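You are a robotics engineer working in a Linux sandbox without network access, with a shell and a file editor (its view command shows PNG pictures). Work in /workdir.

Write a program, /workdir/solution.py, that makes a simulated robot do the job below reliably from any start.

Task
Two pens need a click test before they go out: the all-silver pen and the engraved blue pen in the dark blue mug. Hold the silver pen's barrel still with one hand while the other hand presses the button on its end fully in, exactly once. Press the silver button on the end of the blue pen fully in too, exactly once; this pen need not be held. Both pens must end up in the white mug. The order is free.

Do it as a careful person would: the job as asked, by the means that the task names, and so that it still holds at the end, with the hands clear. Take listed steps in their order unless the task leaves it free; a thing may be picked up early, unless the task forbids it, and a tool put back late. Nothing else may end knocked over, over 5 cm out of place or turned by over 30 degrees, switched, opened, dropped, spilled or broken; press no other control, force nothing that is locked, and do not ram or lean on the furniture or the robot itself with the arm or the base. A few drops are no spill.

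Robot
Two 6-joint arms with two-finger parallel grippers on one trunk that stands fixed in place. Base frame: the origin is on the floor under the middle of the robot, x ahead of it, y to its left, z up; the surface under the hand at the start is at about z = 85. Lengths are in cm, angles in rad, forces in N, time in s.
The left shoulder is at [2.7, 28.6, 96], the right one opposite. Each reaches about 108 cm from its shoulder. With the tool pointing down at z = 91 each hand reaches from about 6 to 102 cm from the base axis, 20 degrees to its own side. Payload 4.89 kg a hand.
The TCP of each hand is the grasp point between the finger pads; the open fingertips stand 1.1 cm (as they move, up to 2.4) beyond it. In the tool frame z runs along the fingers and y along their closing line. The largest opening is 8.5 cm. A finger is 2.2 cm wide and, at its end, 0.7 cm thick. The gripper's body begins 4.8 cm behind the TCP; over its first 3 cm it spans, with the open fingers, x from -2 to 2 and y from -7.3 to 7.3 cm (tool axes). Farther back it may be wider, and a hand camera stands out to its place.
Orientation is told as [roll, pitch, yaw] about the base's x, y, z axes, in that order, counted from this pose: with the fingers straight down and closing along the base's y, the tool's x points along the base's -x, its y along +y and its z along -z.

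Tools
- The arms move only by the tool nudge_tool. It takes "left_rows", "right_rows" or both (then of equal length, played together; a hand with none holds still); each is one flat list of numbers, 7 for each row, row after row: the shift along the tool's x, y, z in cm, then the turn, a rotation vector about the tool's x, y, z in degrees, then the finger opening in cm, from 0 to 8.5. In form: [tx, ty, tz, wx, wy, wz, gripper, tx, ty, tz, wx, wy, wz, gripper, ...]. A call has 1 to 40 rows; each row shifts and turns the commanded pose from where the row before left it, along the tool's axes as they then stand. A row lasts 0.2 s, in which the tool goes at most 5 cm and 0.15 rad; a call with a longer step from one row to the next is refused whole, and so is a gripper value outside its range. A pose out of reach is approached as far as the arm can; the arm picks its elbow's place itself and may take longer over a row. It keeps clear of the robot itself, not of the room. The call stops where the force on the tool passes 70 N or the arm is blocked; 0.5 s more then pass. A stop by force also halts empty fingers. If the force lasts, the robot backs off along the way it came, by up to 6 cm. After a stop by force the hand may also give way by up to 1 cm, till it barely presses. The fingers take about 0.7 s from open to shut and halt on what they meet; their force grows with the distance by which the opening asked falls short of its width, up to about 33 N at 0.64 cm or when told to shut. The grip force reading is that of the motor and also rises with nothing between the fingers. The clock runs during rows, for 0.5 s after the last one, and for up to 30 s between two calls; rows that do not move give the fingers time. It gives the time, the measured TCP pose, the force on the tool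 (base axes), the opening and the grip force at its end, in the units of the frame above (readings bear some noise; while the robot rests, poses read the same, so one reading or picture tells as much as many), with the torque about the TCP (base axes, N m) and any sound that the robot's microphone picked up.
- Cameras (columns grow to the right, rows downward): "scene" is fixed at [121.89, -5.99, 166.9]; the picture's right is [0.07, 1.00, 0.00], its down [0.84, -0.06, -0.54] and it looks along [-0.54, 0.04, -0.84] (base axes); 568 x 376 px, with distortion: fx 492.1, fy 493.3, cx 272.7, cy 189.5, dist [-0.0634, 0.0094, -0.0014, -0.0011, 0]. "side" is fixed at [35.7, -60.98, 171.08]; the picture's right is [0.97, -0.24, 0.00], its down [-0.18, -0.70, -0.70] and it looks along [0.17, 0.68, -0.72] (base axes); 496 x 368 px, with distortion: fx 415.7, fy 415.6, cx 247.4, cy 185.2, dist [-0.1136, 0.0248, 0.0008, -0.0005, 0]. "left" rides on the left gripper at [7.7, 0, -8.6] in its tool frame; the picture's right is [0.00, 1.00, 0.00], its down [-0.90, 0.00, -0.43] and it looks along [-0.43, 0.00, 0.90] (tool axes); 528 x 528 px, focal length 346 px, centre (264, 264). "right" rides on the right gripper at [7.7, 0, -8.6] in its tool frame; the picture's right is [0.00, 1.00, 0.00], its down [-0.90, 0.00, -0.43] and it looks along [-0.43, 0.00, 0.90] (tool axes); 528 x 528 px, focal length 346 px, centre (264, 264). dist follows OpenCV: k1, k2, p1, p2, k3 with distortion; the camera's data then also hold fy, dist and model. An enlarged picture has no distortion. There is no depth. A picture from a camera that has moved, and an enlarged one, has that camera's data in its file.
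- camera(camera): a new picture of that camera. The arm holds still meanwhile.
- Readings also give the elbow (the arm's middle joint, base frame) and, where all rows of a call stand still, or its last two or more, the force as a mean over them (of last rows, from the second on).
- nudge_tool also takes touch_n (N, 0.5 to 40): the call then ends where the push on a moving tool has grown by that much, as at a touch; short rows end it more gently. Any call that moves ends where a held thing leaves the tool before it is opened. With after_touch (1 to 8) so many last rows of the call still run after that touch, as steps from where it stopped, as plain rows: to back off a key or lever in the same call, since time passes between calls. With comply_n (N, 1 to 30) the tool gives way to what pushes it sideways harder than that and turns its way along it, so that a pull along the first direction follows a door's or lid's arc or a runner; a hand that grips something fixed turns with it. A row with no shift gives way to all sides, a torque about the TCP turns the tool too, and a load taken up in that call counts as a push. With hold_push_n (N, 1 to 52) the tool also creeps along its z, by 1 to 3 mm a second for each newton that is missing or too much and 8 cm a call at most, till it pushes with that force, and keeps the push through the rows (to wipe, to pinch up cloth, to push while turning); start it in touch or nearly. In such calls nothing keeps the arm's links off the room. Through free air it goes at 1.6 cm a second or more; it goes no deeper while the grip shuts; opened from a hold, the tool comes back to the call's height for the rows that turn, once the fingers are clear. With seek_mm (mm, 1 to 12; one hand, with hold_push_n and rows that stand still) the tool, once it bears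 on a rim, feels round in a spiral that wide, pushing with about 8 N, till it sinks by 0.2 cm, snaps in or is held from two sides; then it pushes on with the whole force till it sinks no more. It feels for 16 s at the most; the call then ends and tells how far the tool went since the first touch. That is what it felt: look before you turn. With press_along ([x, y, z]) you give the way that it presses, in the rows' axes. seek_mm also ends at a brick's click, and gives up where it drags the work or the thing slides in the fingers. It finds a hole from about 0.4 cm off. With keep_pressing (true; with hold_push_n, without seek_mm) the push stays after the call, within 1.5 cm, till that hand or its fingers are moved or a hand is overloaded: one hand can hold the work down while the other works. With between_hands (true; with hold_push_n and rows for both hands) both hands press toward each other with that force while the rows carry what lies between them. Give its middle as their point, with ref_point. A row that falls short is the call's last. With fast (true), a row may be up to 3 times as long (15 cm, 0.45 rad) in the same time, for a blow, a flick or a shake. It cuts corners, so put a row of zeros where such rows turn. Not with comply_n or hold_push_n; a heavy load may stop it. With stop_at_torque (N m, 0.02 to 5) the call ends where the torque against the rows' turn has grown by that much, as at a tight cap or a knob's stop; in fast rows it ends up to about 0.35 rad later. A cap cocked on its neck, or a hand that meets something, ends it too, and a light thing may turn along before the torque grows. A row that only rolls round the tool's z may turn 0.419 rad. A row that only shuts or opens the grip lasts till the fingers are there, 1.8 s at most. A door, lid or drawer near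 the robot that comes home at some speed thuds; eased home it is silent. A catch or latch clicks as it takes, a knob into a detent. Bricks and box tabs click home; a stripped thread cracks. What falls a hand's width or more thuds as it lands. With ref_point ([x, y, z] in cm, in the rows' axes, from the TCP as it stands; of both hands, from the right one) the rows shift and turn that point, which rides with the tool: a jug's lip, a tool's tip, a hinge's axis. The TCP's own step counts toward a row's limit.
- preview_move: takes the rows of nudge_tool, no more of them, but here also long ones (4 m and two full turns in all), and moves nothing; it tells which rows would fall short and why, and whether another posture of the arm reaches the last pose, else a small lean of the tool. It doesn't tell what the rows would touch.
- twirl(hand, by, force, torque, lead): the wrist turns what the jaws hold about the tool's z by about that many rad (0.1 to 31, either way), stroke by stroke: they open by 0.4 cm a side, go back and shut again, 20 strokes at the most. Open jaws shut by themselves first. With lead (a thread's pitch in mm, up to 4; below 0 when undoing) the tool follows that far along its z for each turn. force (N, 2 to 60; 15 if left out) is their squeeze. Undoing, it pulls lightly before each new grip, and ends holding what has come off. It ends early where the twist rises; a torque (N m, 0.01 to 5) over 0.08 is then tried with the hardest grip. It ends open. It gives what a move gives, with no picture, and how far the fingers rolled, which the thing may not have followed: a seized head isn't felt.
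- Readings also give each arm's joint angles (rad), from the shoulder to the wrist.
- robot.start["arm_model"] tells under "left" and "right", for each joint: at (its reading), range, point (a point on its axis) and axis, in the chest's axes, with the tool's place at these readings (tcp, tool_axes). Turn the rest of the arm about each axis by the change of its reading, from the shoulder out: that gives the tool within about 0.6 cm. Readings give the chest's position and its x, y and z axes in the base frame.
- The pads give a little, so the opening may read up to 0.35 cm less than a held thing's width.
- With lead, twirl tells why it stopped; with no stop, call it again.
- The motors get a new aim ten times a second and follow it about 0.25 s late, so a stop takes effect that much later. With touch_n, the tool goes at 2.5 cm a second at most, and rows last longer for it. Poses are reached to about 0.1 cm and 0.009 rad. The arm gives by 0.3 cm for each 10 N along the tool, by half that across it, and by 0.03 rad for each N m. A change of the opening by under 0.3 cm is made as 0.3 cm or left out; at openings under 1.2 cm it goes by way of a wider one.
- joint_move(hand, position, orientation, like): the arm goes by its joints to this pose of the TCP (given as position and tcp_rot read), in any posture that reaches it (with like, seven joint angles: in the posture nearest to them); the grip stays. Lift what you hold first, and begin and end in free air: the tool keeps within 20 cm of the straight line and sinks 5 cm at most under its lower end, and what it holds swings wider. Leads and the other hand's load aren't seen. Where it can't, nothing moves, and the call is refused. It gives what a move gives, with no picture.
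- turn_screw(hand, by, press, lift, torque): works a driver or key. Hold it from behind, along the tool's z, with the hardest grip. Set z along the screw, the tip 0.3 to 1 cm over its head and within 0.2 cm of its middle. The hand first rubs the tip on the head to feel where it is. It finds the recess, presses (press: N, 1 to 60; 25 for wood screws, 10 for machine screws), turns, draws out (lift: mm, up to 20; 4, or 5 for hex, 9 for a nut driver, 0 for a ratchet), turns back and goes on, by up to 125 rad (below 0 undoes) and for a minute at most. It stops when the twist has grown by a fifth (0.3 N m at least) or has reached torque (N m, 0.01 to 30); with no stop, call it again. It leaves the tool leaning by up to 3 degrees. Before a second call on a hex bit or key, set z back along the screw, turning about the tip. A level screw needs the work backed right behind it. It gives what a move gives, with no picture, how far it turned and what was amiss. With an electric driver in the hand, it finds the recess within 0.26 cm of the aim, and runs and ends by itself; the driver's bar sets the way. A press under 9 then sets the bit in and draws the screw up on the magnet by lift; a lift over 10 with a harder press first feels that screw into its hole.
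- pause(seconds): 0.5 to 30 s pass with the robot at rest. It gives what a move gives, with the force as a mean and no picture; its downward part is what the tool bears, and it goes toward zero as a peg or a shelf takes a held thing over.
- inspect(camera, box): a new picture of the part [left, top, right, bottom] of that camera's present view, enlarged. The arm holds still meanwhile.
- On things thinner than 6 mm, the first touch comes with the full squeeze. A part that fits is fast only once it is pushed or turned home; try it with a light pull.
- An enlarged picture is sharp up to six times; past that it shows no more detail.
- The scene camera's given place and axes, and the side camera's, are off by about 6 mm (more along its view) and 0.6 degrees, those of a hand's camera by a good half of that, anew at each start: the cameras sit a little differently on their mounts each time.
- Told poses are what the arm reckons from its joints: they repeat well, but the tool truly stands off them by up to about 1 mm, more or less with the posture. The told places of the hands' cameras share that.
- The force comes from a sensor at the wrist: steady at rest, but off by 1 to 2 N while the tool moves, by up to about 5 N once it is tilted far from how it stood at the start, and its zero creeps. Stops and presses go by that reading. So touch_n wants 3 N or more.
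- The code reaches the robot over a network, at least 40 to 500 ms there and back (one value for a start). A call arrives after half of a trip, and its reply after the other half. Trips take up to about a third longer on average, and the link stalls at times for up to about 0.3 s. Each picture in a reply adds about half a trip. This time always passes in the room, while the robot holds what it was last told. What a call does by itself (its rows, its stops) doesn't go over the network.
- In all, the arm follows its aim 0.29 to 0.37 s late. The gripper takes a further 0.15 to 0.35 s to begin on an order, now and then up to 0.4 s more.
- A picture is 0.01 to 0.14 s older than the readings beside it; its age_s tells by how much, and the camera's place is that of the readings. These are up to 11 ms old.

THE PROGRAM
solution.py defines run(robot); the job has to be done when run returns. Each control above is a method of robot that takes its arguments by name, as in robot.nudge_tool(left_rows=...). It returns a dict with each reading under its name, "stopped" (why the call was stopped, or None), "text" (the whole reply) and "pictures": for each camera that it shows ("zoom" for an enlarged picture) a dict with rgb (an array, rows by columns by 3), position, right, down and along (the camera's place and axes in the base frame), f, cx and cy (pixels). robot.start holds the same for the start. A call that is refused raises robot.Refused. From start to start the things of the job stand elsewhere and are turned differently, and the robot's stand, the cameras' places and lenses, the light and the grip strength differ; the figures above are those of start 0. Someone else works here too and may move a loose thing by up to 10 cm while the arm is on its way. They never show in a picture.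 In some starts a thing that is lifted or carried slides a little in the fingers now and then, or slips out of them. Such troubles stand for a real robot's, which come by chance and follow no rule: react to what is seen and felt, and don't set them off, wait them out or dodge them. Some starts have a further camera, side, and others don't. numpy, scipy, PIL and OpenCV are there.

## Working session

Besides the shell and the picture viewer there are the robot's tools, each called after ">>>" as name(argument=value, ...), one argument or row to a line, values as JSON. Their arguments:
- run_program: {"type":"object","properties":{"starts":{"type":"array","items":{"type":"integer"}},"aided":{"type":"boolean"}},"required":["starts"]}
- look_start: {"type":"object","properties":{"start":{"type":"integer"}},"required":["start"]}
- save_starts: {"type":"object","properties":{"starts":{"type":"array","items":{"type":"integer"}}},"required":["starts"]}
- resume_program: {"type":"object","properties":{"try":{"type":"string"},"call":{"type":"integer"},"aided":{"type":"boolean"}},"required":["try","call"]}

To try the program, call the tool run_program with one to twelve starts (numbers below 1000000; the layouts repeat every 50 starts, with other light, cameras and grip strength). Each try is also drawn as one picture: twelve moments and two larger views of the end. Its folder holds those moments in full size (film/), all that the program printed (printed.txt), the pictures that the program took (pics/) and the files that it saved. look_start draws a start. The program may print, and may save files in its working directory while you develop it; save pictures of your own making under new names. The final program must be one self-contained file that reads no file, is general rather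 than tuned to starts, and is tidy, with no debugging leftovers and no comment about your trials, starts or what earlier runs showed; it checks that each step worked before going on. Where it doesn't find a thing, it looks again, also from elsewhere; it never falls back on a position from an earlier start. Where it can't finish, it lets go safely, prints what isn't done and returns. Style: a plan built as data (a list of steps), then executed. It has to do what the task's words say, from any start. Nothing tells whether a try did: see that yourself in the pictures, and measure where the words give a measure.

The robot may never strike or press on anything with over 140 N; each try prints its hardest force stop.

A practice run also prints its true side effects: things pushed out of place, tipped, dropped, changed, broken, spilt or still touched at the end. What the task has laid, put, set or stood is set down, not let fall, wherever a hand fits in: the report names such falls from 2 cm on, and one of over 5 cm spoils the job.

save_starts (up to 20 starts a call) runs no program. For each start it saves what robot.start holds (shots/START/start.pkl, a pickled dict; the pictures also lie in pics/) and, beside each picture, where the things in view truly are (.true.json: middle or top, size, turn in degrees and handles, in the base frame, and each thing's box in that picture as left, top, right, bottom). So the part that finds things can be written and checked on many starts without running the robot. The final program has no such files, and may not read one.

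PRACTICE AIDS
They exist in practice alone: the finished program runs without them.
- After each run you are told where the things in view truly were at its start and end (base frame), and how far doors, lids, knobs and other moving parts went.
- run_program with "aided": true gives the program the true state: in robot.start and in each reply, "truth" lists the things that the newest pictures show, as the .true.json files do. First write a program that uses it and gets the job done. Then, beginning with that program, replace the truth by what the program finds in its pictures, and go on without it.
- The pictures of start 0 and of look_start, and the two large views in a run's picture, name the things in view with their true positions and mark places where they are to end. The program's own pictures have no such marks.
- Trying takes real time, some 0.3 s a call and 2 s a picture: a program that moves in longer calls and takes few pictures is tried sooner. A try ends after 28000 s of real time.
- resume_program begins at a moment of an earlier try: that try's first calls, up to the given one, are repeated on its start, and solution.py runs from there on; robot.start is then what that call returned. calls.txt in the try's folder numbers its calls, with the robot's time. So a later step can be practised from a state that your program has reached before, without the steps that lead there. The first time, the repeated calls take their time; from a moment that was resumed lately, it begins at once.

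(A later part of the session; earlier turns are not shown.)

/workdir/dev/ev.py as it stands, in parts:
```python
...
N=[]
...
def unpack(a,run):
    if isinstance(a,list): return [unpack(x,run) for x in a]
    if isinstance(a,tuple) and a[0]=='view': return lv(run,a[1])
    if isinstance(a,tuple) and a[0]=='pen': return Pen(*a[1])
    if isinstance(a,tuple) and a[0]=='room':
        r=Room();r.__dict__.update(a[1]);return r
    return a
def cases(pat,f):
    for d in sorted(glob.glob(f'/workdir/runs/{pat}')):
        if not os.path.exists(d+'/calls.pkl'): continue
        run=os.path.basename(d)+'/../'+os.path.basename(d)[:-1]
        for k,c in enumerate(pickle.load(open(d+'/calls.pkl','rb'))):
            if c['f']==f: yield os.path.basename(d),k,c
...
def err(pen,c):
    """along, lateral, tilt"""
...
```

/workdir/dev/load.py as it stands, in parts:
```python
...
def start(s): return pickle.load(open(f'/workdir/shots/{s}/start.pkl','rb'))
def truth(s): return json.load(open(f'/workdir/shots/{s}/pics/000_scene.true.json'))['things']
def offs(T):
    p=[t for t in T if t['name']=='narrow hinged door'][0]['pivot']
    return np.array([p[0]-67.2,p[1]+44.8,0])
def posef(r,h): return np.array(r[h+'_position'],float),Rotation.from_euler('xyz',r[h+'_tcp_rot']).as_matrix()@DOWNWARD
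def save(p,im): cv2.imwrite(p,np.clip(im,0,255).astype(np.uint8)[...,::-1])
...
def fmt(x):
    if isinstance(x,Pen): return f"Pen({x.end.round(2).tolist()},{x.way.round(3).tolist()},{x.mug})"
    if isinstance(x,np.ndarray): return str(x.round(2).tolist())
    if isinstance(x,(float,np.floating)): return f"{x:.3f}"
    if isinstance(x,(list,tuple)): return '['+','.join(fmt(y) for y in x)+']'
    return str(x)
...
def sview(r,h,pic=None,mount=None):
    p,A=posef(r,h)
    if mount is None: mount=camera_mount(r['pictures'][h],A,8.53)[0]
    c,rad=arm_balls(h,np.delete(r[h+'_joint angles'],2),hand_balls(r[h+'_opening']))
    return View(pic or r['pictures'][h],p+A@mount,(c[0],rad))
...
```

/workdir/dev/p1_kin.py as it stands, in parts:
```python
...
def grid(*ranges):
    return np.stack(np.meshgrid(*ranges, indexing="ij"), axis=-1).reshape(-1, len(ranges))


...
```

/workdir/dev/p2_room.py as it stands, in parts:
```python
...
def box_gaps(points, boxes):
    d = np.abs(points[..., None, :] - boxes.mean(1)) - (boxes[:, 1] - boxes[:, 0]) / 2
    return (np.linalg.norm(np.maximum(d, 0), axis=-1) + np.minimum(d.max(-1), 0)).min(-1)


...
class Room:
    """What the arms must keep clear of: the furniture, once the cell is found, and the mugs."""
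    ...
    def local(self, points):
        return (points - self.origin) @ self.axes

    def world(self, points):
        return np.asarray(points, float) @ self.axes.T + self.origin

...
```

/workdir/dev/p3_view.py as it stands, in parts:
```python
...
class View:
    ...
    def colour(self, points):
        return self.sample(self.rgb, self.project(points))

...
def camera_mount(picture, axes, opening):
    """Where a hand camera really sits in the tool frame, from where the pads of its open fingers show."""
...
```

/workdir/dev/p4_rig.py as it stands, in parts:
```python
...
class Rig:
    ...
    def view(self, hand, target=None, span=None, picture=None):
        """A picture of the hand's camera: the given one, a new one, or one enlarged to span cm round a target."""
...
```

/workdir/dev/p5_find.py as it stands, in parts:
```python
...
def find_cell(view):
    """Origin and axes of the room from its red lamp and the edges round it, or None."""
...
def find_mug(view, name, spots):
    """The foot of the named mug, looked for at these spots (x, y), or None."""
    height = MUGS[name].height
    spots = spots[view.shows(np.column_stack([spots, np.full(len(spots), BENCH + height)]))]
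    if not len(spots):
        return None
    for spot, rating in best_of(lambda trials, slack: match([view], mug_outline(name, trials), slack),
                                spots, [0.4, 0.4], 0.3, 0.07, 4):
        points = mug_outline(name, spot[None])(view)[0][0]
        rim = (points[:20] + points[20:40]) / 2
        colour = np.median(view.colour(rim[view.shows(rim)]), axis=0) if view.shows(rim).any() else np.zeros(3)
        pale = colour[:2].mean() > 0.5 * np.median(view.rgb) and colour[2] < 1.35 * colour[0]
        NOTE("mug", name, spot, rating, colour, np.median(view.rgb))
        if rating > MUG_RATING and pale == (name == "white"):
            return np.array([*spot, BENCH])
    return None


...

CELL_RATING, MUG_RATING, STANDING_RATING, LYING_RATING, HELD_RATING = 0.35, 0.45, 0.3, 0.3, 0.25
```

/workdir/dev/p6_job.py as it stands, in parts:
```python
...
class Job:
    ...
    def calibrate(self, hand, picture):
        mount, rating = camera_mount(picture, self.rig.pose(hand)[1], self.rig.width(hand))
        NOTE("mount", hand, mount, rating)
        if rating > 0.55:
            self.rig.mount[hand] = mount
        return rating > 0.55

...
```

```bash
cd /workdir/dev; cat dbg.py load.py ev.py; cat ../solution.py; ls /workdir /workdir/tries 2>/dev/null | head -80
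```

```text
# development harness: logs, saved views, comparison with the truth (aided runs only)
import sys,pickle,glob,traceback,time
for f in sorted(glob.glob('/workdir/dev/p[0-9]*_*.py')): exec(compile(open(f).read(),f,'exec'))
_L=open('/workdir/dev/load.py').read();exec(_L[_L.index('def fmt'):_L.index('def sview')])
def LOG(s,h):
    r=s.state
    extra=[l for l in r['text'].split('\n') if not l.startswith(('left','right','chest','clock','stopped'))]
    print('  ',h[0],'t',r['clock'],r[h+'_position'],'F',r[h+'_contact_force'],'op',r[h+'_opening'],r[h+'_finger_force'],(r['stopped'] or '').replace('the force on the tool changed by as much as was asked; the commanded pose now lies on the row\'s line, as far along as the tool got','TOUCH'),extra or '')
_view=Rig.view;_n=[0]
def _v(self,hand,*a,**k):
    v=_view(self,hand,*a,**k);_n[0]+=1
    pickle.dump(dict(png=cv2.imencode('.png',v.rgb.astype(np.uint8))[1],position=v.position,axes=v.axes,f=v.f,centre=v.centre,depth=v.depth[::4,::4].copy(),mugs=dict(self.room.mugs),origin=self.room.origin,pose=self.pose('right'),held=self.held and tuple(self.held)),open(f'v{_n[0]:02d}.pkl','wb'))
    v.n=_n[0]
    print('   VIEW',_n[0],hand,fmt(v.position),fmt(v.axes[2]),'f',round(v.f))
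    return v
Rig.view=_v
class Spy:
    def __init__(s,r): s._r=r;s.start=r.start;s.Refused=r.Refused;s.truth=r.start.get('truth')
    def __getattr__(s,n):
        f=getattr(s._r,n)
        def g(**k):
            o=f(**k)
            if o.get('truth'): s.truth=o['truth']
            return o
        return g
_calls=[]
def _pack(a):
    if isinstance(a,View): return ('view',a.n)
    if isinstance(a,Pen): return ('pen',tuple(a))
    if isinstance(a,list): return [_pack(x) for x in a]
    if isinstance(a,Room): return ('room',dict(origin=a.origin,axes=a.axes,mugs=dict(a.mugs),filled=set(a.filled)))
    if isinstance(a,dict): return dict(a)
    return a
def _wrap(name):
    f=globals()[name]
    def g(*a):
        _calls.append(dict(f=name,a=[_pack(x) for x in a],truth=None));pickle.dump(_calls,open('calls.pkl','wb'))
        return f(*a)
    globals()[name]=g
for _f in('find_held','find_standing','find_lying'): _wrap(_f)
def TRUTH(job,kind,pen):
    rb=job.rig.robot
    if not rb.start.get('truth'): return
    T=[]
    for c in('right','left'):
        T+=rb.camera(camera=c).get('truth') or []
    if _calls and _calls[-1]['truth'] is None and pen is not None: _calls[-1].update(truth=T,kind=kind);pickle.dump(_calls,open('calls.pkl','wb'))
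    name={'blue':'engraved ballpoint pen','silver':'blank ballpoint pen'}[kind]
    B=[t for t in T if t['name']=='pen button']
    if pen is None: print('   TRUTH buttons',[(t['centre'],t['now']) for t in B]);return
    P=[t for t in T if t['name']==name]
    if P:
        t=min(P,key=lambda t:np.linalg.norm(t['centre']-pen.at(7.4)));print('   TRUTH',kind,'centre err',fmt(pen.at(7.4)-t['centre']),end=' ')
    if B:
        t=min(B,key=lambda t:np.linalg.norm(t['centre']-pen.end))
        if np.linalg.norm(t['centre']-pen.end)<4:
            w=unit(t['axis']);e=pen.at(.55)-t['centre'];print('button err',fmt(e),'along',fmt(e@w),'tilt err',fmt(np.degrees(np.arccos(min(1,w@pen.way)))),end='')
    print()
def main(robot,fn=None):
    out=sys.stdout;sys.stdout=open('log.txt','w',buffering=1);t=time.process_time()
    try: (fn or run)(Spy(robot))
    except Exception: traceback.print_exc(file=sys.stdout)
    sys.stdout.close();sys.stdout=out
    L=open('log.txt').read().split('\n')
    keep=[l[:150] for l in L if l.startswith(('Not done','Traceback','find the','click the','take the','put the','check')) or 'Error' in l]
    print('clicks',sum('heard: click' in l for l in L),'cpu',round(time.process_time()-t),keep)
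import pickle,os,sys,json,glob,time
for f in sorted(glob.glob('/workdir/dev/p[0-9]*_*.py')): exec(compile(open(f).read(),f,'exec'))
def start(s): return pickle.load(open(f'/workdir/shots/{s}/start.pkl','rb'))
def truth(s): return json.load(open(f'/workdir/shots/{s}/pics/000_scene.true.json'))['things']
def offs(T):
    p=[t for t in T if t['name']=='narrow hinged door'][0]['pivot']
    return np.array([p[0]-67.2,p[1]+44.8,0])
def posef(r,h): return np.array(r[h+'_position'],float),Rotation.from_euler('xyz',r[h+'_tcp_rot']).as_matrix()@DOWNWARD
def save(p,im): cv2.imwrite(p,np.clip(im,0,255).astype(np.uint8)[...,::-1])
def rect(view,z,x0,x1,y0,y1,res):
    X,Y=np.meshgrid(np.arange(x0,x1,res),np.arange(y0,y1,res));return view.colour(np.dstack([X,Y,0*X+z]))

def fmt(x):
    if isinstance(x,Pen): return f"Pen({x.end.round(2).tolist()},{x.way.round(3).tolist()},{x.mug})"
    if isinstance(x,np.ndarray): return str(x.round(2).tolist())
    if isinstance(x,(float,np.floating)): return f"{x:.3f}"
    if isinstance(x,(list,tuple)): return '['+','.join(fmt(y) for y in x)+']'
    return str(x)
def NOTE(*a): print(*[fmt(x) for x in a])
def sview(r,h,pic=None,mount=None):
    p,A=posef(r,h)
    if mount is None: mount=camera_mount(r['pictures'][h],A,8.53)[0]
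    c,rad=arm_balls(h,np.delete(r[h+'_joint angles'],2),hand_balls(r[h+'_opening']))
    return View(pic or r['pictures'][h],p+A@mount,(c[0],rad))
def draw(v,items,k=1,gamma=.55):
    im=cv2.resize(255*(v.rgb/255)**gamma,None,fx=k,fy=k,interpolation=cv2.INTER_CUBIC)
    for outline,col in items:
        P,T,w,vis=outline(v);vis=np.broadcast_to(vis,P.shape[:2])[0]&v.shows(P[0])
        for x,y in v.project(P[0][vis])*k: cv2.circle(im,(int(x),int(y)),1,col,-1)
    return im
def po(pen,mugs={}): return pen_outline(pen.end[None],pen.way[None],mugs)
def lv(run,n):
    d=pickle.load(open(glob.glob(f'/workdir/runs/{run}*/v{n:02d}.pkl')[0],'rb'))
    v=View(dict(rgb=cv2.imdecode(d['png'],1),right=d['axes'][0],down=d['axes'][1],along=d['axes'][2],f=d['f'],cx=d['centre'][0],cy=d['centre'][1]),d['position'])
    v.depth=cv2.resize(d['depth'],v.depth.shape[::-1],interpolation=cv2.INTER_NEAREST);v.d=d
    return v
def sheet(run,ns,cols=4,size=330,gamma=.7):
    ims=[]
    for n in ns:
        im=cv2.resize(255*(lv(run,n).rgb/255)**gamma,(size,size),interpolation=cv2.INTER_AREA);cv2.putText(im,str(n),(5,20),0,.7,(255,255,0),2);ims.append(im)
    ims+=[0*ims[0]]*(-len(ims)%cols)
    save('/workdir/v/f.png',np.vstack([np.hstack(ims[i:i+cols]) for i in range(0,len(ims),cols)]))
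exec(open('/workdir/dev/load.py').read())
N=[]
def NOTE(*a): N.append(a)
NAME={'blue':'engraved ballpoint pen','silver':'blank ballpoint pen'}
def unpack(a,run):
    if isinstance(a,list): return [unpack(x,run) for x in a]
    if isinstance(a,tuple) and a[0]=='view': return lv(run,a[1])
    if isinstance(a,tuple) and a[0]=='pen': return Pen(*a[1])
    if isinstance(a,tuple) and a[0]=='room':
        r=Room();r.__dict__.update(a[1]);return r
    return a
def cases(pat,f):
    for d in sorted(glob.glob(f'/workdir/runs/{pat}')):
        if not os.path.exists(d+'/calls.pkl'): continue
        run=os.path.basename(d)+'/../'+os.path.basename(d)[:-1]
        for k,c in enumerate(pickle.load(open(d+'/calls.pkl','rb'))):
            if c['f']==f: yield os.path.basename(d),k,c
def lv(run,n):
    d=pickle.load(open(f'/workdir/runs/{run}/v{n:02d}.pkl','rb'))
    v=View(dict(rgb=cv2.imdecode(d['png'],1),right=d['axes'][0],down=d['axes'][1],along=d['axes'][2],f=d['f'],cx=d['centre'][0],cy=d['centre'][1]),d['position'])
    v.depth=cv2.resize(d['depth'],v.depth.shape[::-1],interpolation=cv2.INTER_NEAREST);v.d=d;v.n=n
    return v
def err(pen,c):
    """along, lateral, tilt"""
    if pen is None: return None
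    if not c['truth']: return np.full(3,np.nan)
    P=[t for t in c['truth'] if t['name']==NAME[c['kind']]];B=[t for t in c['truth'] if t['name']=='pen button']
    if not P: return np.full(3,np.nan)
    ce=min((np.array(t['centre']) for t in P),key=lambda x:np.linalg.norm(x-pen.at(7.4)))
    B=[t for t in B if np.linalg.norm(t['centre']+6.85*unit(t['axis'])-ce)<.6]
    if not B:
        e=pen.at(7.4)-ce;return np.array([e@pen.way,max(0,np.linalg.norm(e-(e@pen.way)*pen.way)-.25),np.nan])
    t=B[0];w=unit(t['axis']);e=pen.at(.55)-t['centre']
    return np.array([e@w,np.linalg.norm(e-(e@w)*w),np.degrees(np.arccos(min(1,w@pen.way)))])
def evaluate(pat,f,verbose=False):
    E=[];miss=0
    for run,k,c in cases(pat,f):
        if c['truth'] is None: continue
        N.clear();pen=globals()[f](*unpack(c['a'],run));e=err(pen,c)
        if verbose: print(run,k,c['kind'],fmt(e),[fmt(n[-1]) for n in N if n[0]!='kind'][:3])
        if e is None: miss+=1
        else: E.append(e)
    E=np.array(E);print(f,len(E),'miss',miss,'mean',fmt(np.nanmean(E,0)),'rms',fmt(np.sqrt(np.nanmean(E**2,0))),'max',fmt(np.nanmax(np.abs(E),0)))
import sys;sys.path.insert(0,'/workdir/dev')
import dbg
def run(robot): dbg.main(robot)
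/workdir:
dev
pics
runs
shots
solution.py
start0
summ.py
v
```

```bash
cd /workdir/dev; nproc; ls ../runs; cat > t1.py <<'E'
exec(open('ev.py').read())
from multiprocessing import Pool
def one(s):
    r=start(s);T=truth(s);off=offs(T);out=[]
    ms={}
    for h in('left','right'):
        m,rt=camera_mount(r['pictures'][h],posef(r,h)[1],8.53);ms[h]=m;out.append(rt)
    N.clear();v=sview(r,'left',mount=ms['left']);c=find_cell(v)
    out.append(N[-1][2]);out.append(np.linalg.norm(c[0][:2]-(np.array([84.6,13.6])+off[:2])) if c else 99)
    N.clear();v2=sview(r,'right',mount=ms['right']);c2=find_cell(v2)
    out.append(N[-1][2]);out.append(np.linalg.norm(N[-1][1][:2]-(np.array([84.6,13.6])+off[:2])) if N[-1][1] is not None else 99)
    room=Room();room.origin=np.array([84.6,13.6,85])+off
    spots = room.world(grid(np.arange(-47, 20, 0.4), np.arange(-66, 30, 0.4), [0]));spots = spots[box_gaps(room.local(spots + 5 * UP), FURNITURE) > 2]
    w=[t for t in T if 'white' in t['name'] and 'mug' in t['name']][0]['centre']
    txt=''
    for vv in(v,v2):
        N.clear();globals()['MUG_RATING']=9;find_mug(vv,'white',spots[:,:2])
        txt+=' | '+' '.join(f"{n[3]:.2f}{'*' if np.linalg.norm(n[2]-w[:2])<2.4 else ''}"+(f"({n[4].round().astype(int).tolist()},{n[5]:.0f})" if np.linalg.norm(n[2]-w[:2])<2.4 else '') for n in N[:2])
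    return f"{s} {fmt(out)} {txt}"
with Pool(4) as p:
    for l in p.map(one,range(0,40)): print(l)
E
time python t1.py
```

```text
2
002_start1
004_start0
005_start0
006_start0
007_start0
008_start0
009_start1
009_start2
009_start3
009_start4
009_start5
009_start6
009_start7
009_start8
010_start0
011_start1
011_start10
011_start11
011_start12
011_start3
011_start9multiprocessing.pool.RemoteTraceback: 
"""
Traceback (most recent call last):
  File "/workdir/dev/t1.py", line 14, in one
    w=[t for t in T if 'white' in t['name'] and 'mug' in t['name']][0]['centre']
      ~~~~~~~~~~~~~~~~~~~~~~~~~~~~~~~~~~~~~~~~~~~~~~~~~~~~~~~~~~~~~^^^
IndexError: list index out of range
"""

The above exception was the direct cause of the following exception:

Traceback (most recent call last):
  File "/workdir/dev/t1.py", line 21, in <module>
    for l in p.map(one,range(0,40)): print(l)
             ~~~~~^^^^^^^^^^^^^^^^^
IndexError: list index out of range

real	0m7.141s
user	0m12.848s
sys	0m0.737s
```

```bash
cd /workdir/dev; python -c "
exec(open('load.py').read())
for t in truth(3): print({k:v for k,v in t.items() if k in('name','centre','size','colour')})
"; sed -i "s/w=\[t for t in T if 'white' in t\['name'\] and 'mug' in t\['name'\]\]\[0\]\['centre'\]/w=min([t['centre'] for t in T if 'mug' in t['name']],key=lambda c:c[0])/; s/Pool(4)/Pool(2)/" t1.py; time python t1.py
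```

```text
{'name': 'blank ballpoint pen', 'centre': [88.7, -23.1, 85.7], 'size': [1.5, 1.0, 12.7]}
{'name': 'mug', 'centre': [63.0, -13.1, 89.7], 'size': [11.6, 7.8, 9.5]}
{'name': 'engraved ballpoint pen', 'centre': [100.1, -5.7, 91.1], 'size': [1.5, 1.0, 12.7]}
{'name': 'narrow hinged door', 'centre': [67.9, -59.9, 132.1]}
0 [0.651,0.665,0.444,0.374,0,99]  | 0.61*([225, 207, 202],82) 0.25 | 0.16 0.15
1 [0.614,0.635,0.467,0.120,0,99]  | 0.67*([190, 189, 200],123) 0.45 | 0.16 0.15
2 [0.730,0.659,0.445,0.367,0,99]  | 0.25 0.23 | 0.68*([201, 186, 194],102) 0.68*([200, 186, 194],102)
3 [0.558,0.578,0.485,0.596,0,99]  | 0.22 0.21 | 0.38*([222, 213, 211],97) 0.15
4 [0.648,0.606,0.430,0.323,0.475,0.225]  | 0.47*([238, 223, 228],126) 0.39 | 0.55*([206, 196, 198],121) 0.30*([153, 140, 143],121)
5 [0.648,0.575,0.435,0.574,0.390,0.699]  | 0.44*([193, 186, 194],92) 0.16 | 0.56*([245, 228, 236],112) 0.28
6 [0.651,0.667,0.398,0.431,0,99]  | 0.43 0.25 | 0.59*([201, 189, 184],87) 0.29
7 [0.674,0.622,0.481,0.347,0,99]  | 0.14 0.13 | 0.64*([191, 176, 175],106) 0.42*([153, 136, 136],106)
8 [0.703,0.707,0.422,0.501,0.417,0.290]  | 0.39 0.22 | 0.60*([188, 177, 182],108) 0.60*([188, 177, 182],108)
9 [0.584,0.592,0.433,0.316,0,99]  | 0.40 0.27 | 0.56*([211, 204, 208],119) 0.39
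10 [0.673,0.712,0.378,0.556,0.396,0.582]  | 0.35 0.25 | 0.58*([208, 194, 194],116) 0.28
11 [0.518,0.687,0.412,0.333,0.476,0.524]  | 0.56*([217, 203, 198],123) 0.56*([217, 202, 198],123) | 0.73*([246, 225, 218],124) 0.73*([246, 226, 217],124)
12 [0.692,0.667,0.460,0.774,0,99]  | 0.67*([167, 157, 156],109) 0.67*([167, 157, 156],109) | 0.18 0.14
13 [0.529,0.681,0.354,0.929,0,99]  | 0.34 0.22 | 0.71*([201, 183, 183],101) 0.71*([201, 183, 183],101)
14 [0.716,0.590,0.486,0.209,0,99]  | 0.55*([194, 180, 184],118) 0.22 | 0.53*([175, 164, 169],97) 0.53*([178, 166, 171],97)
15 [0.713,0.673,0.429,0.066,0,99]  | 0.60*([233, 214, 216],118) 0.60*([233, 214, 216],118) | 0.63*([236, 219, 216],115) 0.23
16 [0.681,0.613,0.378,0.099,0,99]  | 0.27 0.17 | 0.63*([230, 205, 205],123) 0.28
17 [0.724,0.642,0.471,0.223,0.365,0.183]  | 0.62*([241, 221, 218],152) 0.38 | 0.53*([225, 196, 190],141) 0.19
18 [0.662,0.699,0.405,0.318,0,99]  | 0.20 0.18 | 0.56*([200, 180, 178],102) 0.56*([200, 180, 178],102)
19 [0.710,0.638,0.440,0.400,0,99]  | 0.34 0.19 | 0.67*([177, 170, 173],90) 0.67*([177, 170, 173],90)
20 [0.698,0.675,0.520,0.259,0.347,0.519]  | 0.24 0.22 | 0.46*([195, 187, 186],102) 0.17
21 [0.669,0.543,0.411,0.064,0.450,0.144]  | 0.42 0.29 | 0.68*([192, 168, 166],91) 0.68*([192, 168, 166],91)
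22 [0.647,0.611,0.339,99,0,99]  | 0.44 0.25 | 0.53*([252, 232, 226],118) 0.29
23 [0.555,0.623,0.359,1.241,0,99]  | 0.49*([180, 172, 175],95) 0.17 | 0.60*([243, 228, 237],137) 0.37
24 [0.695,0.661,0.459,0.390,0.479,0.128]  | 0.37 0.25 | 0.64*([217, 197, 203],129) 0.64*([218, 198, 204],129)
25 [0.639,0.703,0.363,0.618,0,99]  | 0.54*([231, 223, 228],109) 0.53*([229, 224, 229],109) | 0.56*([244, 221, 219],120) 0.30*([161, 141, 139],120)
26 [0.635,0.704,0.517,0.406,0,99]  | 0.22 0.21 | 0.65*([235, 216, 214],111) 0.33*([152, 136, 134],111)
27 [0.619,0.687,0.443,0.539,0,99]  | 0.57*([179, 167, 169],82) 0.32*([152, 141, 142],82) | 0.56*([250, 234, 231],126) 0.38*([228, 197, 197],126)
28 [0.671,0.688,0.084,99,0,99]  | 0.49 0.27 | 0.53*([255, 255, 254],154) 0.36*([217, 197, 194],154)
29 [0.673,0.662,0.468,0.327,0,99]  | 0.39*([223, 202, 202],113) 0.19 | 0.52*([173, 151, 153],108) 0.52*([173, 152, 154],108)
30 [0.660,0.675,0.040,99,0,99]  | 0.44 0.22 | 0.56*([226, 205, 199],104) 0.56*([225, 205, 199],104)
31 [0.684,0.601,0.538,0.528,0.371,0.458]  | 0.23 0.22 | 0.66*([198, 175, 172],105) 0.66*([198, 175, 172],105)
32 [0.637,0.641,0.469,0.446,0.380,0.678]  | 0.23 0.20 | 0.71*([215, 199, 194],112) 0.71*([215, 198, 193],112)
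33 [0.629,0.601,0.394,0.375,0,99]  | 0.45 0.19 | 0.48*([179, 170, 178],97) 0.20
34 [0.529,0.607,0.442,0.040,0,99]  | 0.53*([252, 236, 230],123) 0.22 | 0.16 0.16
35 [0.671,0.627,0.517,0.531,0,99]  | 0.40*([209, 186, 182],98) 0.22 | 0.63*([203, 188, 190],108) 0.40*([167, 151, 154],108)
36 [0.720,0.691,0.450,0.507,0.465,0.268]  | 0.56*([173, 159, 159],102) 0.43 | 0.53*([185, 168, 167],102) 0.53*([185, 167, 166],102)
37 [0.571,0.583,0.392,0.288,0.462,0.063]  | 0.28 0.21 | 0.57*([179, 168, 179],103) 0.28
38 [0.704,0.661,0.435,0.489,0,99]  | 0.56*([184, 186, 208],129) 0.56*([184, 186, 208],129) | 0.61*([223, 205, 214],114) 0.26
39 [0.665,0.678,0.415,0.183,0,99]  | 0.28 0.19 | 0.69*([205, 188, 190],112) 0.69*([204, 188, 190],112)
real	0m27.565s
user	0m52.473s
sys	0m1.598s
```

```bash
cd /workdir/dev; cat > t1.py <<'E'
exec(open('ev.py').read())
from multiprocessing import Pool
NEAR,PAIR=float(sys.argv[1]),float(sys.argv[2])
CELL_RATING=0
def one(s):
    r=start(s);T=truth(s);off=offs(T);out={}
    ms={}
    for h in('left','right'):
        m,rt=camera_mount(r['pictures'][h],posef(r,h)[1],8.53);ms[h]=m;out.setdefault('mount',[]).append(rt)
    room=Room();room.origin=np.array([84.6,13.6,85])+off
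    spots = room.world(grid(np.arange(-47, 20, 0.4), np.arange(-66, 30, 0.4), [0]));spots = spots[box_gaps(room.local(spots + 5 * UP), FURNITURE) > 2]
    w=min([t['centre'] for t in T if 'mug' in t['name']],key=lambda c:c[0]);b=np.array([95,4.9])+off[:2]
    for h in('left','right'):
        N.clear();v=sview(r,h,mount=ms[h]);c=find_cell(v)
        if c is not None:
            e=np.linalg.norm(c[0][:2]-room.origin[:2]);out.setdefault('cell' if e<2 else 'cellF',[]).append(N[-1][2]);out.setdefault('cellerr',[]).append(e if e<2 else 0)
            if e>2 and h=='left': print('cell wrong',s,N[-1])
        N.clear();globals()['MUG_RATING']=9;find_mug(v,'white',spots[:,:2])
        for k,n in enumerate(N):
            if np.linalg.norm(n[2]-w[:2])<2.4:
                if k==0: out.setdefault('mug',[]).append(n[3]);out.setdefault('pale',[]).append(n[4][:2].mean()/n[5])
            elif np.linalg.norm(n[2]-b)<3: out.setdefault('blue',[]).append(n[3]);out.setdefault('bluepale',[]).append(n[4][:2].mean()/n[5])
            else: out.setdefault('mugF',[]).append(n[3])
    return out
with Pool(2) as p: R=p.map(one,range(0,40))
for k in sorted({k for r in R for k in r}):
    a=np.sort(np.concatenate([r.get(k,[]) for r in R]));print(k,len(a),fmt(a[:5]),fmt(np.median(a)),fmt(a[-5:]))
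E
python t1.py 0 0; python t1.py 1 .5
```

```text
multiprocessing.pool.RemoteTraceback: 
"""
Traceback (most recent call last):
  File "/workdir/dev/t1.py", line 14, in one
    N.clear();v=sview(r,h,mount=ms[h]);c=find_cell(v)
                                         ~~~~~~~~~^^^
  File "/workdir/dev/p5_find.py", line 38, in find_cell
    return None if rating < CELL_RATING else (np.array([*guess[:2], BENCH]), rolled(np.eye(3), np.degrees(guess[2])))
                                                         ~~~~~^^^^
TypeError: 'NoneType' object is not subscriptable
"""

The above exception was the direct cause of the following exception:

Traceback (most recent call last):
  File "/workdir/dev/t1.py", line 25, in <module>
    with Pool(2) as p: R=p.map(one,range(0,40))
                         ~~~~~^^^^^^^^^^^^^^^^^
TypeError: 'NoneType' object is not subscriptable
multiprocessing.pool.RemoteTraceback: 
"""
Traceback (most recent call last):
  File "/workdir/dev/t1.py", line 14, in one
    N.clear();v=sview(r,h,mount=ms[h]);c=find_cell(v)
                                         ~~~~~~~~~^^^
  File "/workdir/dev/p5_find.py", line 38, in find_cell
    return None if rating < CELL_RATING else (np.array([*guess[:2], BENCH]), rolled(np.eye(3), np.degrees(guess[2])))
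                                                         ~~~~~^^^^
TypeError: 'NoneType' object is not subscriptable
"""

The above exception was the direct cause of the following exception:

Traceback (most recent call last):
  File "/workdir/dev/t1.py", line 25, in <module>
    with Pool(2) as p: R=p.map(one,range(0,40))
                         ~~~~~^^^^^^^^^^^^^^^^^
TypeError: 'NoneType' object is not subscriptable
```

```bash
cd /workdir/dev; sed -i 's/^CELL_RATING=0/CELL_RATING=0.001/' t1.py; python t1.py 0 0; python t1.py 1 .5
```

```text
cell wrong 28 ('cell', array([70.19762143, 37.20425128,  0.16166294]), 0.11416933490639129, [0.11216543426279461, 0.11416933490639129])
cell wrong 30 ('cell', array([69.94536363, 37.77475809,  0.33222806]), 0.13557238338746797, [0.06725531977865697, 0.13557238338746797])
blue 26 [0.39, 0.41, 0.43, 0.44, 0.47] 0.575 [0.65, 0.66, 0.67, 0.68, 0.72]
bluepale 26 [0.02, 0.03, 0.04, 0.06, 0.07] 0.106 [0.31, 0.35, 0.36, 0.37, 0.6]
cell 51 [0.41, 0.42, 0.44, 0.44, 0.45] 0.540 [0.6, 0.61, 0.61, 0.62, 0.62]
cellF 2 [0.11, 0.14] 0.125 [0.11, 0.14]
cellerr 53 [0.0, 0.0, 0.04, 0.05, 0.07] 0.396 [0.67, 0.69, 0.82, 0.89, 1.15]
mount 80 [0.67, 0.67, 0.7, 0.7, 0.7] 0.781 [0.83, 0.83, 0.83, 0.84, 0.84]
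mug 50 [0.5, 0.51, 0.53, 0.54, 0.55] 0.712 [0.8, 0.8, 0.8, 0.83, 0.85]
mugF 197 [0.15, 0.17, 0.17, 0.17, 0.19] 0.281 [0.43, 0.46, 0.51, 0.55, 0.68]
pale 50 [1.36, 1.38, 1.38, 1.38, 1.42] 1.770 [2.05, 2.07, 2.15, 2.23, 2.57]
cell wrong 28 ('cell', array([70.20988693, 38.00182869,  0.31829001]), 0.08397240546953556, [0.01620391247444563, 0.08397240546953556])
cell wrong 30 ('cell', array([69.27677113, 37.7287314 ,  0.30162929]), 0.03966810390400389, [0.015795428134474224, 0.03966810390400389])
blue 24 [0.26, 0.27, 0.29, 0.34, 0.34] 0.395 [0.45, 0.49, 0.5, 0.51, 0.51]
bluepale 24 [0.02, 0.03, 0.05, 0.06, 0.07] 0.111 [0.25, 0.26, 0.29, 0.3, 0.37]
cell 51 [0.34, 0.35, 0.35, 0.36, 0.36] 0.435 [0.49, 0.52, 0.52, 0.52, 0.54]
cellF 2 [0.04, 0.08] 0.062 [0.04, 0.08]
cellerr 53 [0.0, 0.0, 0.04, 0.06, 0.06] 0.367 [0.68, 0.7, 0.77, 0.93, 1.24]
mount 80 [0.52, 0.53, 0.53, 0.54, 0.55] 0.661 [0.71, 0.72, 0.72, 0.72, 0.73]
mug 53 [0.38, 0.39, 0.4, 0.44, 0.46] 0.565 [0.68, 0.69, 0.71, 0.71, 0.73]
mugF 198 [0.1, 0.11, 0.11, 0.11, 0.11] 0.186 [0.29, 0.32, 0.37, 0.38, 0.4]
pale 53 [1.4299999475479126, 1.4900000095367432, 1.5, 1.5, 1.5199999809265137] 1.850 [2.109999895095825, 2.109999895095825, 2.240000009536743, 2.240000009536743, 2.640000104904175]
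```

```bash
cd /workdir/dev; python - <<'E'
import re
s=open('p5_find.py').read()
s=s.replace("pale = colour[:2].mean() > 0.5 * np.median(view.rgb) and","pale = colour[:2].mean() > 0.9 * np.median(view.rgb) and")
s=s.replace("= 0.35, 0.45, 0.3, 0.3, 0.25","= 0.22, 0.35, 0.1, 0.1, 0.1")
open('p5_find.py','w').write(s)
s=open('p6_job.py').read()
s=s.replace("rating > 0.55","rating > 0.4")
open('p6_job.py','w').write(s)
E
cat > t2.py <<'E'
exec(open('ev.py').read())
f=sys.argv[1]
for run,k,c in cases(sys.argv[2],f):
    N.clear();pen=globals()[f](*unpack(c['a'],run));e=err(pen,c)
    if f=='find_lying':
        print(run,k,fmt(pen),fmt(e));
        L=sorted([n for n in N if n[0]=='lying'],key=lambda n:-n[2])
        for n in L[:5]: print('     ',fmt(n[1:]))
    else: print(run,k,c.get('kind'),fmt(e),[fmt(n[-1]) for n in N][:8])
E
python t2.py find_standing '01[01]*' > o1.txt & python t2.py find_held '01[01]*' > o2.txt; wait; cat o1.txt o2.txt
```

```text
011_start1 0 blue [0.1, 0.35, 1.94] ['0.392', '2.681']
011_start1 1 blue [-0.23, 0.45, 7.7] ['0.296', '2.593']
011_start1 3 blue [-0.0, 0.1, 1.05] ['0.456', '2.284']
011_start10 0 blue [0.02, 0.08, 0.94] ['0.456', '2.850']
011_start10 1 blue [-0.04, 0.01, 0.64] ['0.517', '2.489']
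011_start10 3 blue [0.08, 0.12, 4.51] ['0.291', '1.758']
011_start11 0 blue [-0.0, 0.08, 0.68] ['0.436', '2.413']
011_start11 1 blue [0.12, 0.13, 0.95] ['0.478', '2.352']
011_start11 3 blue [-0.1, 0.09, 2.39] ['0.358', '2.262']
011_start12 0 blue [0.09, 0.16, 0.95] ['0.436', '2.533']
011_start12 1 blue [0.08, 0.1, 0.64] ['0.446', '2.480']
011_start12 3 blue [-0.02, 0.34, 7.07] ['0.408', '3.077']
011_start3 0 blue [-0.25, 0.36, 2.04] ['0.435', '2.762']
011_start3 1 blue [-0.13, 0.2, 0.9] ['0.457', '2.774']
011_start3 3 blue None ['0.191', '1.488', '0.165', '0.774', '0.169', '0.772', '0.128', '0.782']
011_start9 0 blue [-0.14, 0.09, 0.69] ['0.422', '2.703']
011_start9 1 blue [-0.12, 0.11, 1.03] ['0.424', '2.631']
011_start9 3 blue [-0.03, 0.14, 2.12] ['0.349', '1.943']
011_start1 2 blue [0.12, 0.11, 0.58] ['[0.306,0.229,0.226]']
011_start10 2 blue [-0.08, 0.14, 0.29] ['[0.294,0.240,0.240]']
011_start11 2 blue [0.11, 0.04, 1.06] ['[0.286,0.245,0.173]']
011_start12 2 blue [0.03, 0.03, 0.33] ['[0.381,0.279,0.274]']
011_start3 2 blue [-0.22, 0.23, 0.93] ['[0.325,0.239,0.224]']
011_start9 2 blue [-0.63, 0.81, 2.08] ['[0.226,0.146,0.181]']
```

```bash
cd /workdir/dev; time python t2.py find_lying '01[01]*' 2>&1 | cut -c1-130 | head -120
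```

```text
011_start1 4 Pen([66.22, -9.18, 85.5],[0.998, 0.067, 0.0],None) [-0.03, 1.05, 3.82]
      [Pen([61.24, -9.77, 85.5],[-0.123, 0.992, 0.0],None),0.309,-0.702]
      [Pen([66.22, -9.18, 85.5],[0.998, 0.067, 0.0],None),0.223,0.879]
      [Pen([62.52, -9.08, 85.5],[0.989, 0.145, 0.0],None),0.199,-0.067]
      [Pen([81.5, -8.06, 85.5],[-0.999, 0.036, 0.0],None),0.193,-0.324]
      [Pen([80.21, -8.4, 85.5],[-1.0, -0.029, 0.0],None),0.183,-1.107]
011_start1 5 Pen([56.08, 8.4, 85.5],[0.365, -0.931, 0.0],None) [-10.52, 15.99, 68.58]
      [Pen([56.08, 8.4, 85.5],[0.365, -0.931, 0.0],None),0.119,0.035]
      [Pen([66.5, -1.83, 85.5],[-0.991, 0.137, 0.0],None),0.092,-0.931]
      [Pen([61.27, 7.63, 85.5],[-0.304, -0.953, 0.0],None),0.081,-0.883]
      [Pen([54.82, 7.44, 85.5],[0.506, -0.863, 0.0],None),0.075,-0.795]
      [Pen([61.35, -4.41, 85.5],[-0.366, 0.931, 0.0],None),0.075,-0.350]
011_start1 6 Pen([67.2, 11.91, 85.5],[-0.002, -1.0, 0.0],None) [0.4, 19.46, 90.14]
      [Pen([67.2, 11.91, 85.5],[-0.002, -1.0, 0.0],None),0.261,0.076]
      [Pen([67.08, -8.62, 85.5],[0.009, 1.0, 0.0],None),0.241,-0.391]
      [Pen([68.12, -4.41, 86.2],[-0.085, 0.996, 0.0],None),0.226,-0.220]
      [Pen([57.25, -3.12, 85.5],[-0.027, -1.0, 0.0],None),0.215,-0.098]
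      [Pen([56.81, -16.55, 85.5],[0.046, 0.999, 0.0],None),0.211,0.125]
011_start1 7 Pen([58.88, 2.54, 85.5],[-0.133, -0.991, 0.0],None) [-8.0, 10.1, 97.66]
      [Pen([58.88, 2.54, 85.5],[-0.133, -0.991, 0.0],None),0.148,0.342]
      [Pen([57.0, -10.19, 85.5],[0.144, 0.99, 0.0],None),0.121,-0.356]
      [Pen([56.4, -9.61, 85.5],[0.304, 0.953, 0.0],None),0.095,0.078]
      [Pen([60.68, 3.52, 85.5],[-0.282, -0.959, 0.0],None),0.094,-0.204]
      [Pen([63.93, 1.41, 85.5],[-0.533, -0.846, 0.0],None),0.071,-0.480]
011_start1 8 Pen([49.73, 16.25, 85.5],[-0.001, -1.0, 0.0],None) [-17.07, 23.8, 90.05]
      [Pen([67.07, -5.38, 85.5],[0.014, 1.0, 0.0],None),0.262,-0.073]
      [Pen([67.25, -8.71, 85.5],[-0.012, 1.0, 0.0],None),0.243,-0.398]
      [Pen([57.49, 0.81, 85.5],[-0.046, -0.999, 0.0],None),0.219,-0.351]
      [Pen([57.45, -1.1, 85.5],[-0.045, -0.999, 0.0],None),0.216,-0.339]
      [Pen([67.18, -6.5, 85.5],[-0.0, 1.0, 0.0],None),0.212,0.010]
011_start1 9 None None
      [Pen([63.51, -10.41, 85.5],[-0.683, 0.73, 0.0],None),0.082,0.143]
      [Pen([64.08, -2.66, 85.5],[-0.546, -0.838, 0.0],None),0.076,-0.364]
      [Pen([64.12, -7.96, 85.5],[-0.976, 0.22, 0.0],None),0.062,0.810]
      [Pen([56.05, -14.99, 85.5],[0.541, 0.841, 0.0],None),0.057,0.581]
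      [Pen([63.2, -12.48, 85.5],[-0.624, 0.782, 0.0],None),0.041,-0.208]
011_start1 10 Pen([57.33, 15.44, 85.5],[0.02, -1.0, 0.0],None) [-9.46, 22.99, 88.83]
      [Pen([57.33, 15.44, 85.5],[0.02, -1.0, 0.0],None),0.353,-0.084]
      [Pen([57.35, -27.89, 85.5],[0.006, 1.0, 0.0],None),0.315,-0.125]
      [Pen([68.26, -4.54, 86.2],[-0.09, 0.996, 0.0],None),0.270,-1.045]
      [Pen([67.19, -8.54, 85.5],[0.009, 1.0, 0.0],None),0.247,-0.610]
      [Pen([68.52, 9.03, 86.2],[-0.115, -0.993, 0.0],None),0.218,0.571]
011_start1 11 Pen([57.36, 2.26, 85.5],[-0.003, 1.0, 0.0],None) [nan, nan, nan]
      [Pen([56.74, 16.27, 85.5],[0.026, -1.0, 0.0],None),0.152,-0.365]
      [Pen([57.36, 2.26, 85.5],[-0.003, 1.0, 0.0],None),0.102,0.486]
      [Pen([61.52, 13.47, 85.5],[-0.346, -0.938, 0.0],None),0.098,-0.102]
      [Pen([57.3, 13.99, 85.5],[0.011, -1.0, 0.0],None),0.096,0.191]
      [Pen([57.34, 0.49, 85.5],[0.003, 1.0, 0.0],None),0.091,-0.112]
011_start10 4 Pen([74.64, -19.4, 85.5],[0.043, -0.999, 0.0],None) [-7.13, 3.15, 87.52]
      [Pen([74.64, -19.4, 85.5],[0.043, -0.999, 0.0],None),0.462,0.015]
      [Pen([74.64, -19.39, 85.5],[0.043, -0.999, 0.0],None),0.462,0.015]
      [Pen([74.83, -33.35, 85.5],[0.008, 1.0, 0.0],None),0.431,0.037]
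      [Pen([74.86, -33.35, 85.5],[0.005, 1.0, 0.0],None),0.431,0.029]
      [Pen([74.73, -30.81, 85.5],[0.016, 1.0, 0.0],None),0.430,-0.171]
011_start10 5 Pen([75.8, -16.7, 85.5],[-0.001, -1.0, 0.0],None) [-6.0, 5.85, 90.05]
      [Pen([75.8, -16.7, 85.5],[-0.001, -1.0, 0.0],None),0.276,0.258]
      [Pen([74.92, -19.13, 85.5],[0.06, -0.998, 0.0],None),0.224,-0.106]
      [Pen([74.91, -18.33, 85.5],[0.05, -0.999, 0.0],None),0.218,0.041]
      [Pen([75.53, -34.64, 85.5],[-0.035, 0.999, 0.0],None),0.211,0.334]
      [Pen([75.54, -32.38, 85.5],[-0.055, 0.998, 0.0],None),0.210,0.043]
011_start10 6 Pen([81.25, -24.41, 85.5],[0.982, 0.187, 0.0],None) [-0.0, 1.21, 10.78]
      [Pen([75.4, -25.95, 85.5],[0.014, -1.0, 0.0],None),0.257,-0.271]
      [Pen([75.56, -39.82, 85.5],[-0.007, 1.0, 0.0],None),0.213,0.260]
      [Pen([71.25, -33.52, 85.5],[0.348, -0.937, 0.0],None),0.163,-0.043]
      [Pen([81.92, -24.0, 85.5],[0.019, 1.0, 0.0],None),0.161,-0.493]
      [Pen([78.32, -25.88, 85.5],[-0.228, -0.974, 0.0],None),0.153,-1.558]
011_start10 7 Pen([75.53, -49.61, 85.5],[-0.008, 1.0, 0.0],None) [-6.27, 25.96, 90.46]
      [Pen([75.53, -49.61, 85.5],[-0.008, 1.0, 0.0],None),0.264,0.235]
      [Pen([72.17, -20.77, 85.5],[-0.001, -1.0, 0.0],None),0.256,0.252]
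      [Pen([75.48, -31.52, 85.5],[0.001, -1.0, 0.0],None),0.247,-0.291]
      [Pen([75.42, -28.11, 85.5],[0.005, -1.0, 0.0],None),0.244,-0.325]
      [Pen([75.52, -45.71, 85.5],[-0.009, 1.0, 0.0],None),0.243,0.311]
011_start10 8 Pen([75.56, -53.56, 85.5],[-0.009, 1.0, 0.0],None) [-6.25, 29.91, 90.51]
      [Pen([75.56, -53.56, 85.5],[-0.009, 1.0, 0.0],None),0.289,0.319]
      [Pen([75.54, -53.09, 85.5],[-0.006, 1.0, 0.0],None),0.237,0.339]
      [Pen([75.43, -39.9, 85.5],[0.009, -1.0, 0.0],None),0.231,-0.316]
      [Pen([75.49, -38.53, 85.5],[0.002, -1.0, 0.0],None),0.222,-0.366]
      [Pen([75.48, -36.57, 85.5],[0.003, -1.0, 0.0],None),0.217,-0.457]
011_start11 4 Pen([69.67, -31.71, 85.5],[0.111, 0.994, 0.0],None) [-7.07, 13.07, 83.61]
      [Pen([69.67, -31.71, 85.5],[0.111, 0.994, 0.0],None),0.330,0.475]
      [Pen([71.28, -17.41, 85.5],[-0.109, -0.994, 0.0],None),0.324,-0.609]
      [Pen([74.97, -17.83, 85.5],[1.0, 0.003, 0.0],None),0.294,0.587]
      [Pen([90.14, -17.67, 85.5],[-0.999, -0.032, 0.0],None),0.249,-0.967]
      [Pen([76.13, -18.69, 85.5],[0.999, 0.036, 0.0],None),0.241,0.910]
011_start11 5 None None
      [Pen([65.4, -5.09, 85.5],[0.436, -0.9, 0.0],None),0.088,-0.484]
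      [Pen([65.39, -5.16, 85.5],[0.448, -0.894, 0.0],None),0.087,-0.374]
      [Pen([77.4, -11.74, 85.5],[-0.985, -0.174, 0.0],None),0.082,0.731]
      [Pen([66.04, -4.54, 85.5],[0.369, -0.929, 0.0],None),0.080,-0.208]
      [Pen([77.48, -12.81, 85.5],[-0.984, -0.179, 0.0],None),0.076,0.052]
011_start11 6 Pen([67.23, -31.39, 85.5],[0.003, 1.0, 0.0],None) [-9.57, 12.74, 89.84]
      [Pen([67.23, -31.39, 85.5],[0.003, 1.0, 0.0],None),0.352,0.017]
      [Pen([70.66, -29.3, 85.5],[-0.039, 0.999, 0.0],None),0.312,-0.138]
      [Pen([70.26, -15.16, 85.5],[0.028, -1.0, 0.0],None),0.242,0.149]
      [Pen([78.04, -14.18, 86.2],[-0.066, 0.998, 0.0],None),0.231,-0.478]
      [Pen([77.05, -18.27, 85.5],[-0.004, 1.0, 0.0],None),0.220,-0.271]
011_start11 7 Pen([67.02, -29.86, 85.5],[0.004, 1.0, 0.0],None) [nan, nan, nan]
      [Pen([73.96, -19.59, 85.5],[-0.483, -0.875, 0.0],None),0.126,-1.458]
      [Pen([67.02, -29.86, 85.5],[0.004, 1.0, 0.0],None),0.124,0.236]
      [Pen([66.72, -18.43, 85.5],[0.274, -0.962, 0.0],None),0.119,-0.517]
      [Pen([66.47, -15.61, 85.5],[0.294, -0.956, 0.0],None),0.117,-0.693]
      [Pen([67.04, -17.25, 85.5],[0.005, -1.0, 0.0],None),0.115,-0.285]
011_start11 8 Pen([73.68, -23.09, 85.5],[0.271, 0.963, 0.0],None) [-2.97, 4.46, 74.28]
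      [Pen([67.02, -47.25, 85.5],[0.036, 0.999, 0.0],None),0.279,-0.431]
      [Pen([87.62, -16.68, 85.5],[-0.971, -0.239, 0.0],None),0.198,0.054]
      [Pen([66.9, -12.74, 85.5],[0.045, -0.999, 0.0],None),0.190,-0.227]
      [Pen([73.68, -23.09, 85.5],[0.271, 0.963, 0.0],None),0.186,0.667]
      [Pen([66.88, -14.56, 85.5],[0.047, -0.999, 0.0],None),0.178,-0.372]
011_start11 9 Pen([67.19, -20.1, 85.5],[-0.008, -1.0, 0.0],None) [-9.61, 2.55, 90.45]
      [Pen([67.19, -20.1, 85.5],[-0.008, -1.0, 0.0],None),0.340,0.236]
      [Pen([67.19, -20.09, 85.5],[-0.008, -1.0, 0.0],None),0.339,0.237]
      [Pen([66.95, -19.76, 85.5],[0.287, -0.958, 0.0],None),0.208,0.382]
      [Pen([67.0, -33.28, 85.5],[0.02, 1.0, 0.0],None),0.172,-0.337]
      [Pen([67.01, -34.3, 85.5],[0.021, 1.0, 0.0],None),0.166,-0.371]
011_start11 10 Pen([68.15, -18.33, 85.5],[0.208, -0.978, 0.0],None) [nan, nan, nan]
      [Pen([68.15, -18.33, 85.5],[0.208, -0.978, 0.0],None),0.165,0.225]
      [Pen([68.17, -19.34, 85.5],[0.207, -0.978, 0.0],None),0.160,0.201]
      [Pen([71.8, -32.87, 85.5],[-0.24, 0.971, 0.0],None),0.139,-0.705]
      [Pen([71.75, -34.66, 85.5],[-0.231, 0.973, 0.0],None),0.138,-0.696]
      [Pen([68.2, -21.02, 85.5],[0.201, -0.979, 0.0],None),0.134,0.268]
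real	1m15.697s
user	1m14.507s
sys	0m1.761s
```

```bash
cd /workdir/dev; cat > t3.py <<'E'
exec(open('ev.py').read())
ims=[]
seen=set()
for run,k,c in cases('011*','find_lying'):
    if run in seen: continue
    seen.add(run)
    v=unpack(c['a'],run)[0];ims.append(v.rgb)
save('/workdir/v/f.png',np.vstack([np.hstack(ims[:3]),np.hstack(ims[3:6])]))
E
python t3.py
```

```text
(no output)
```

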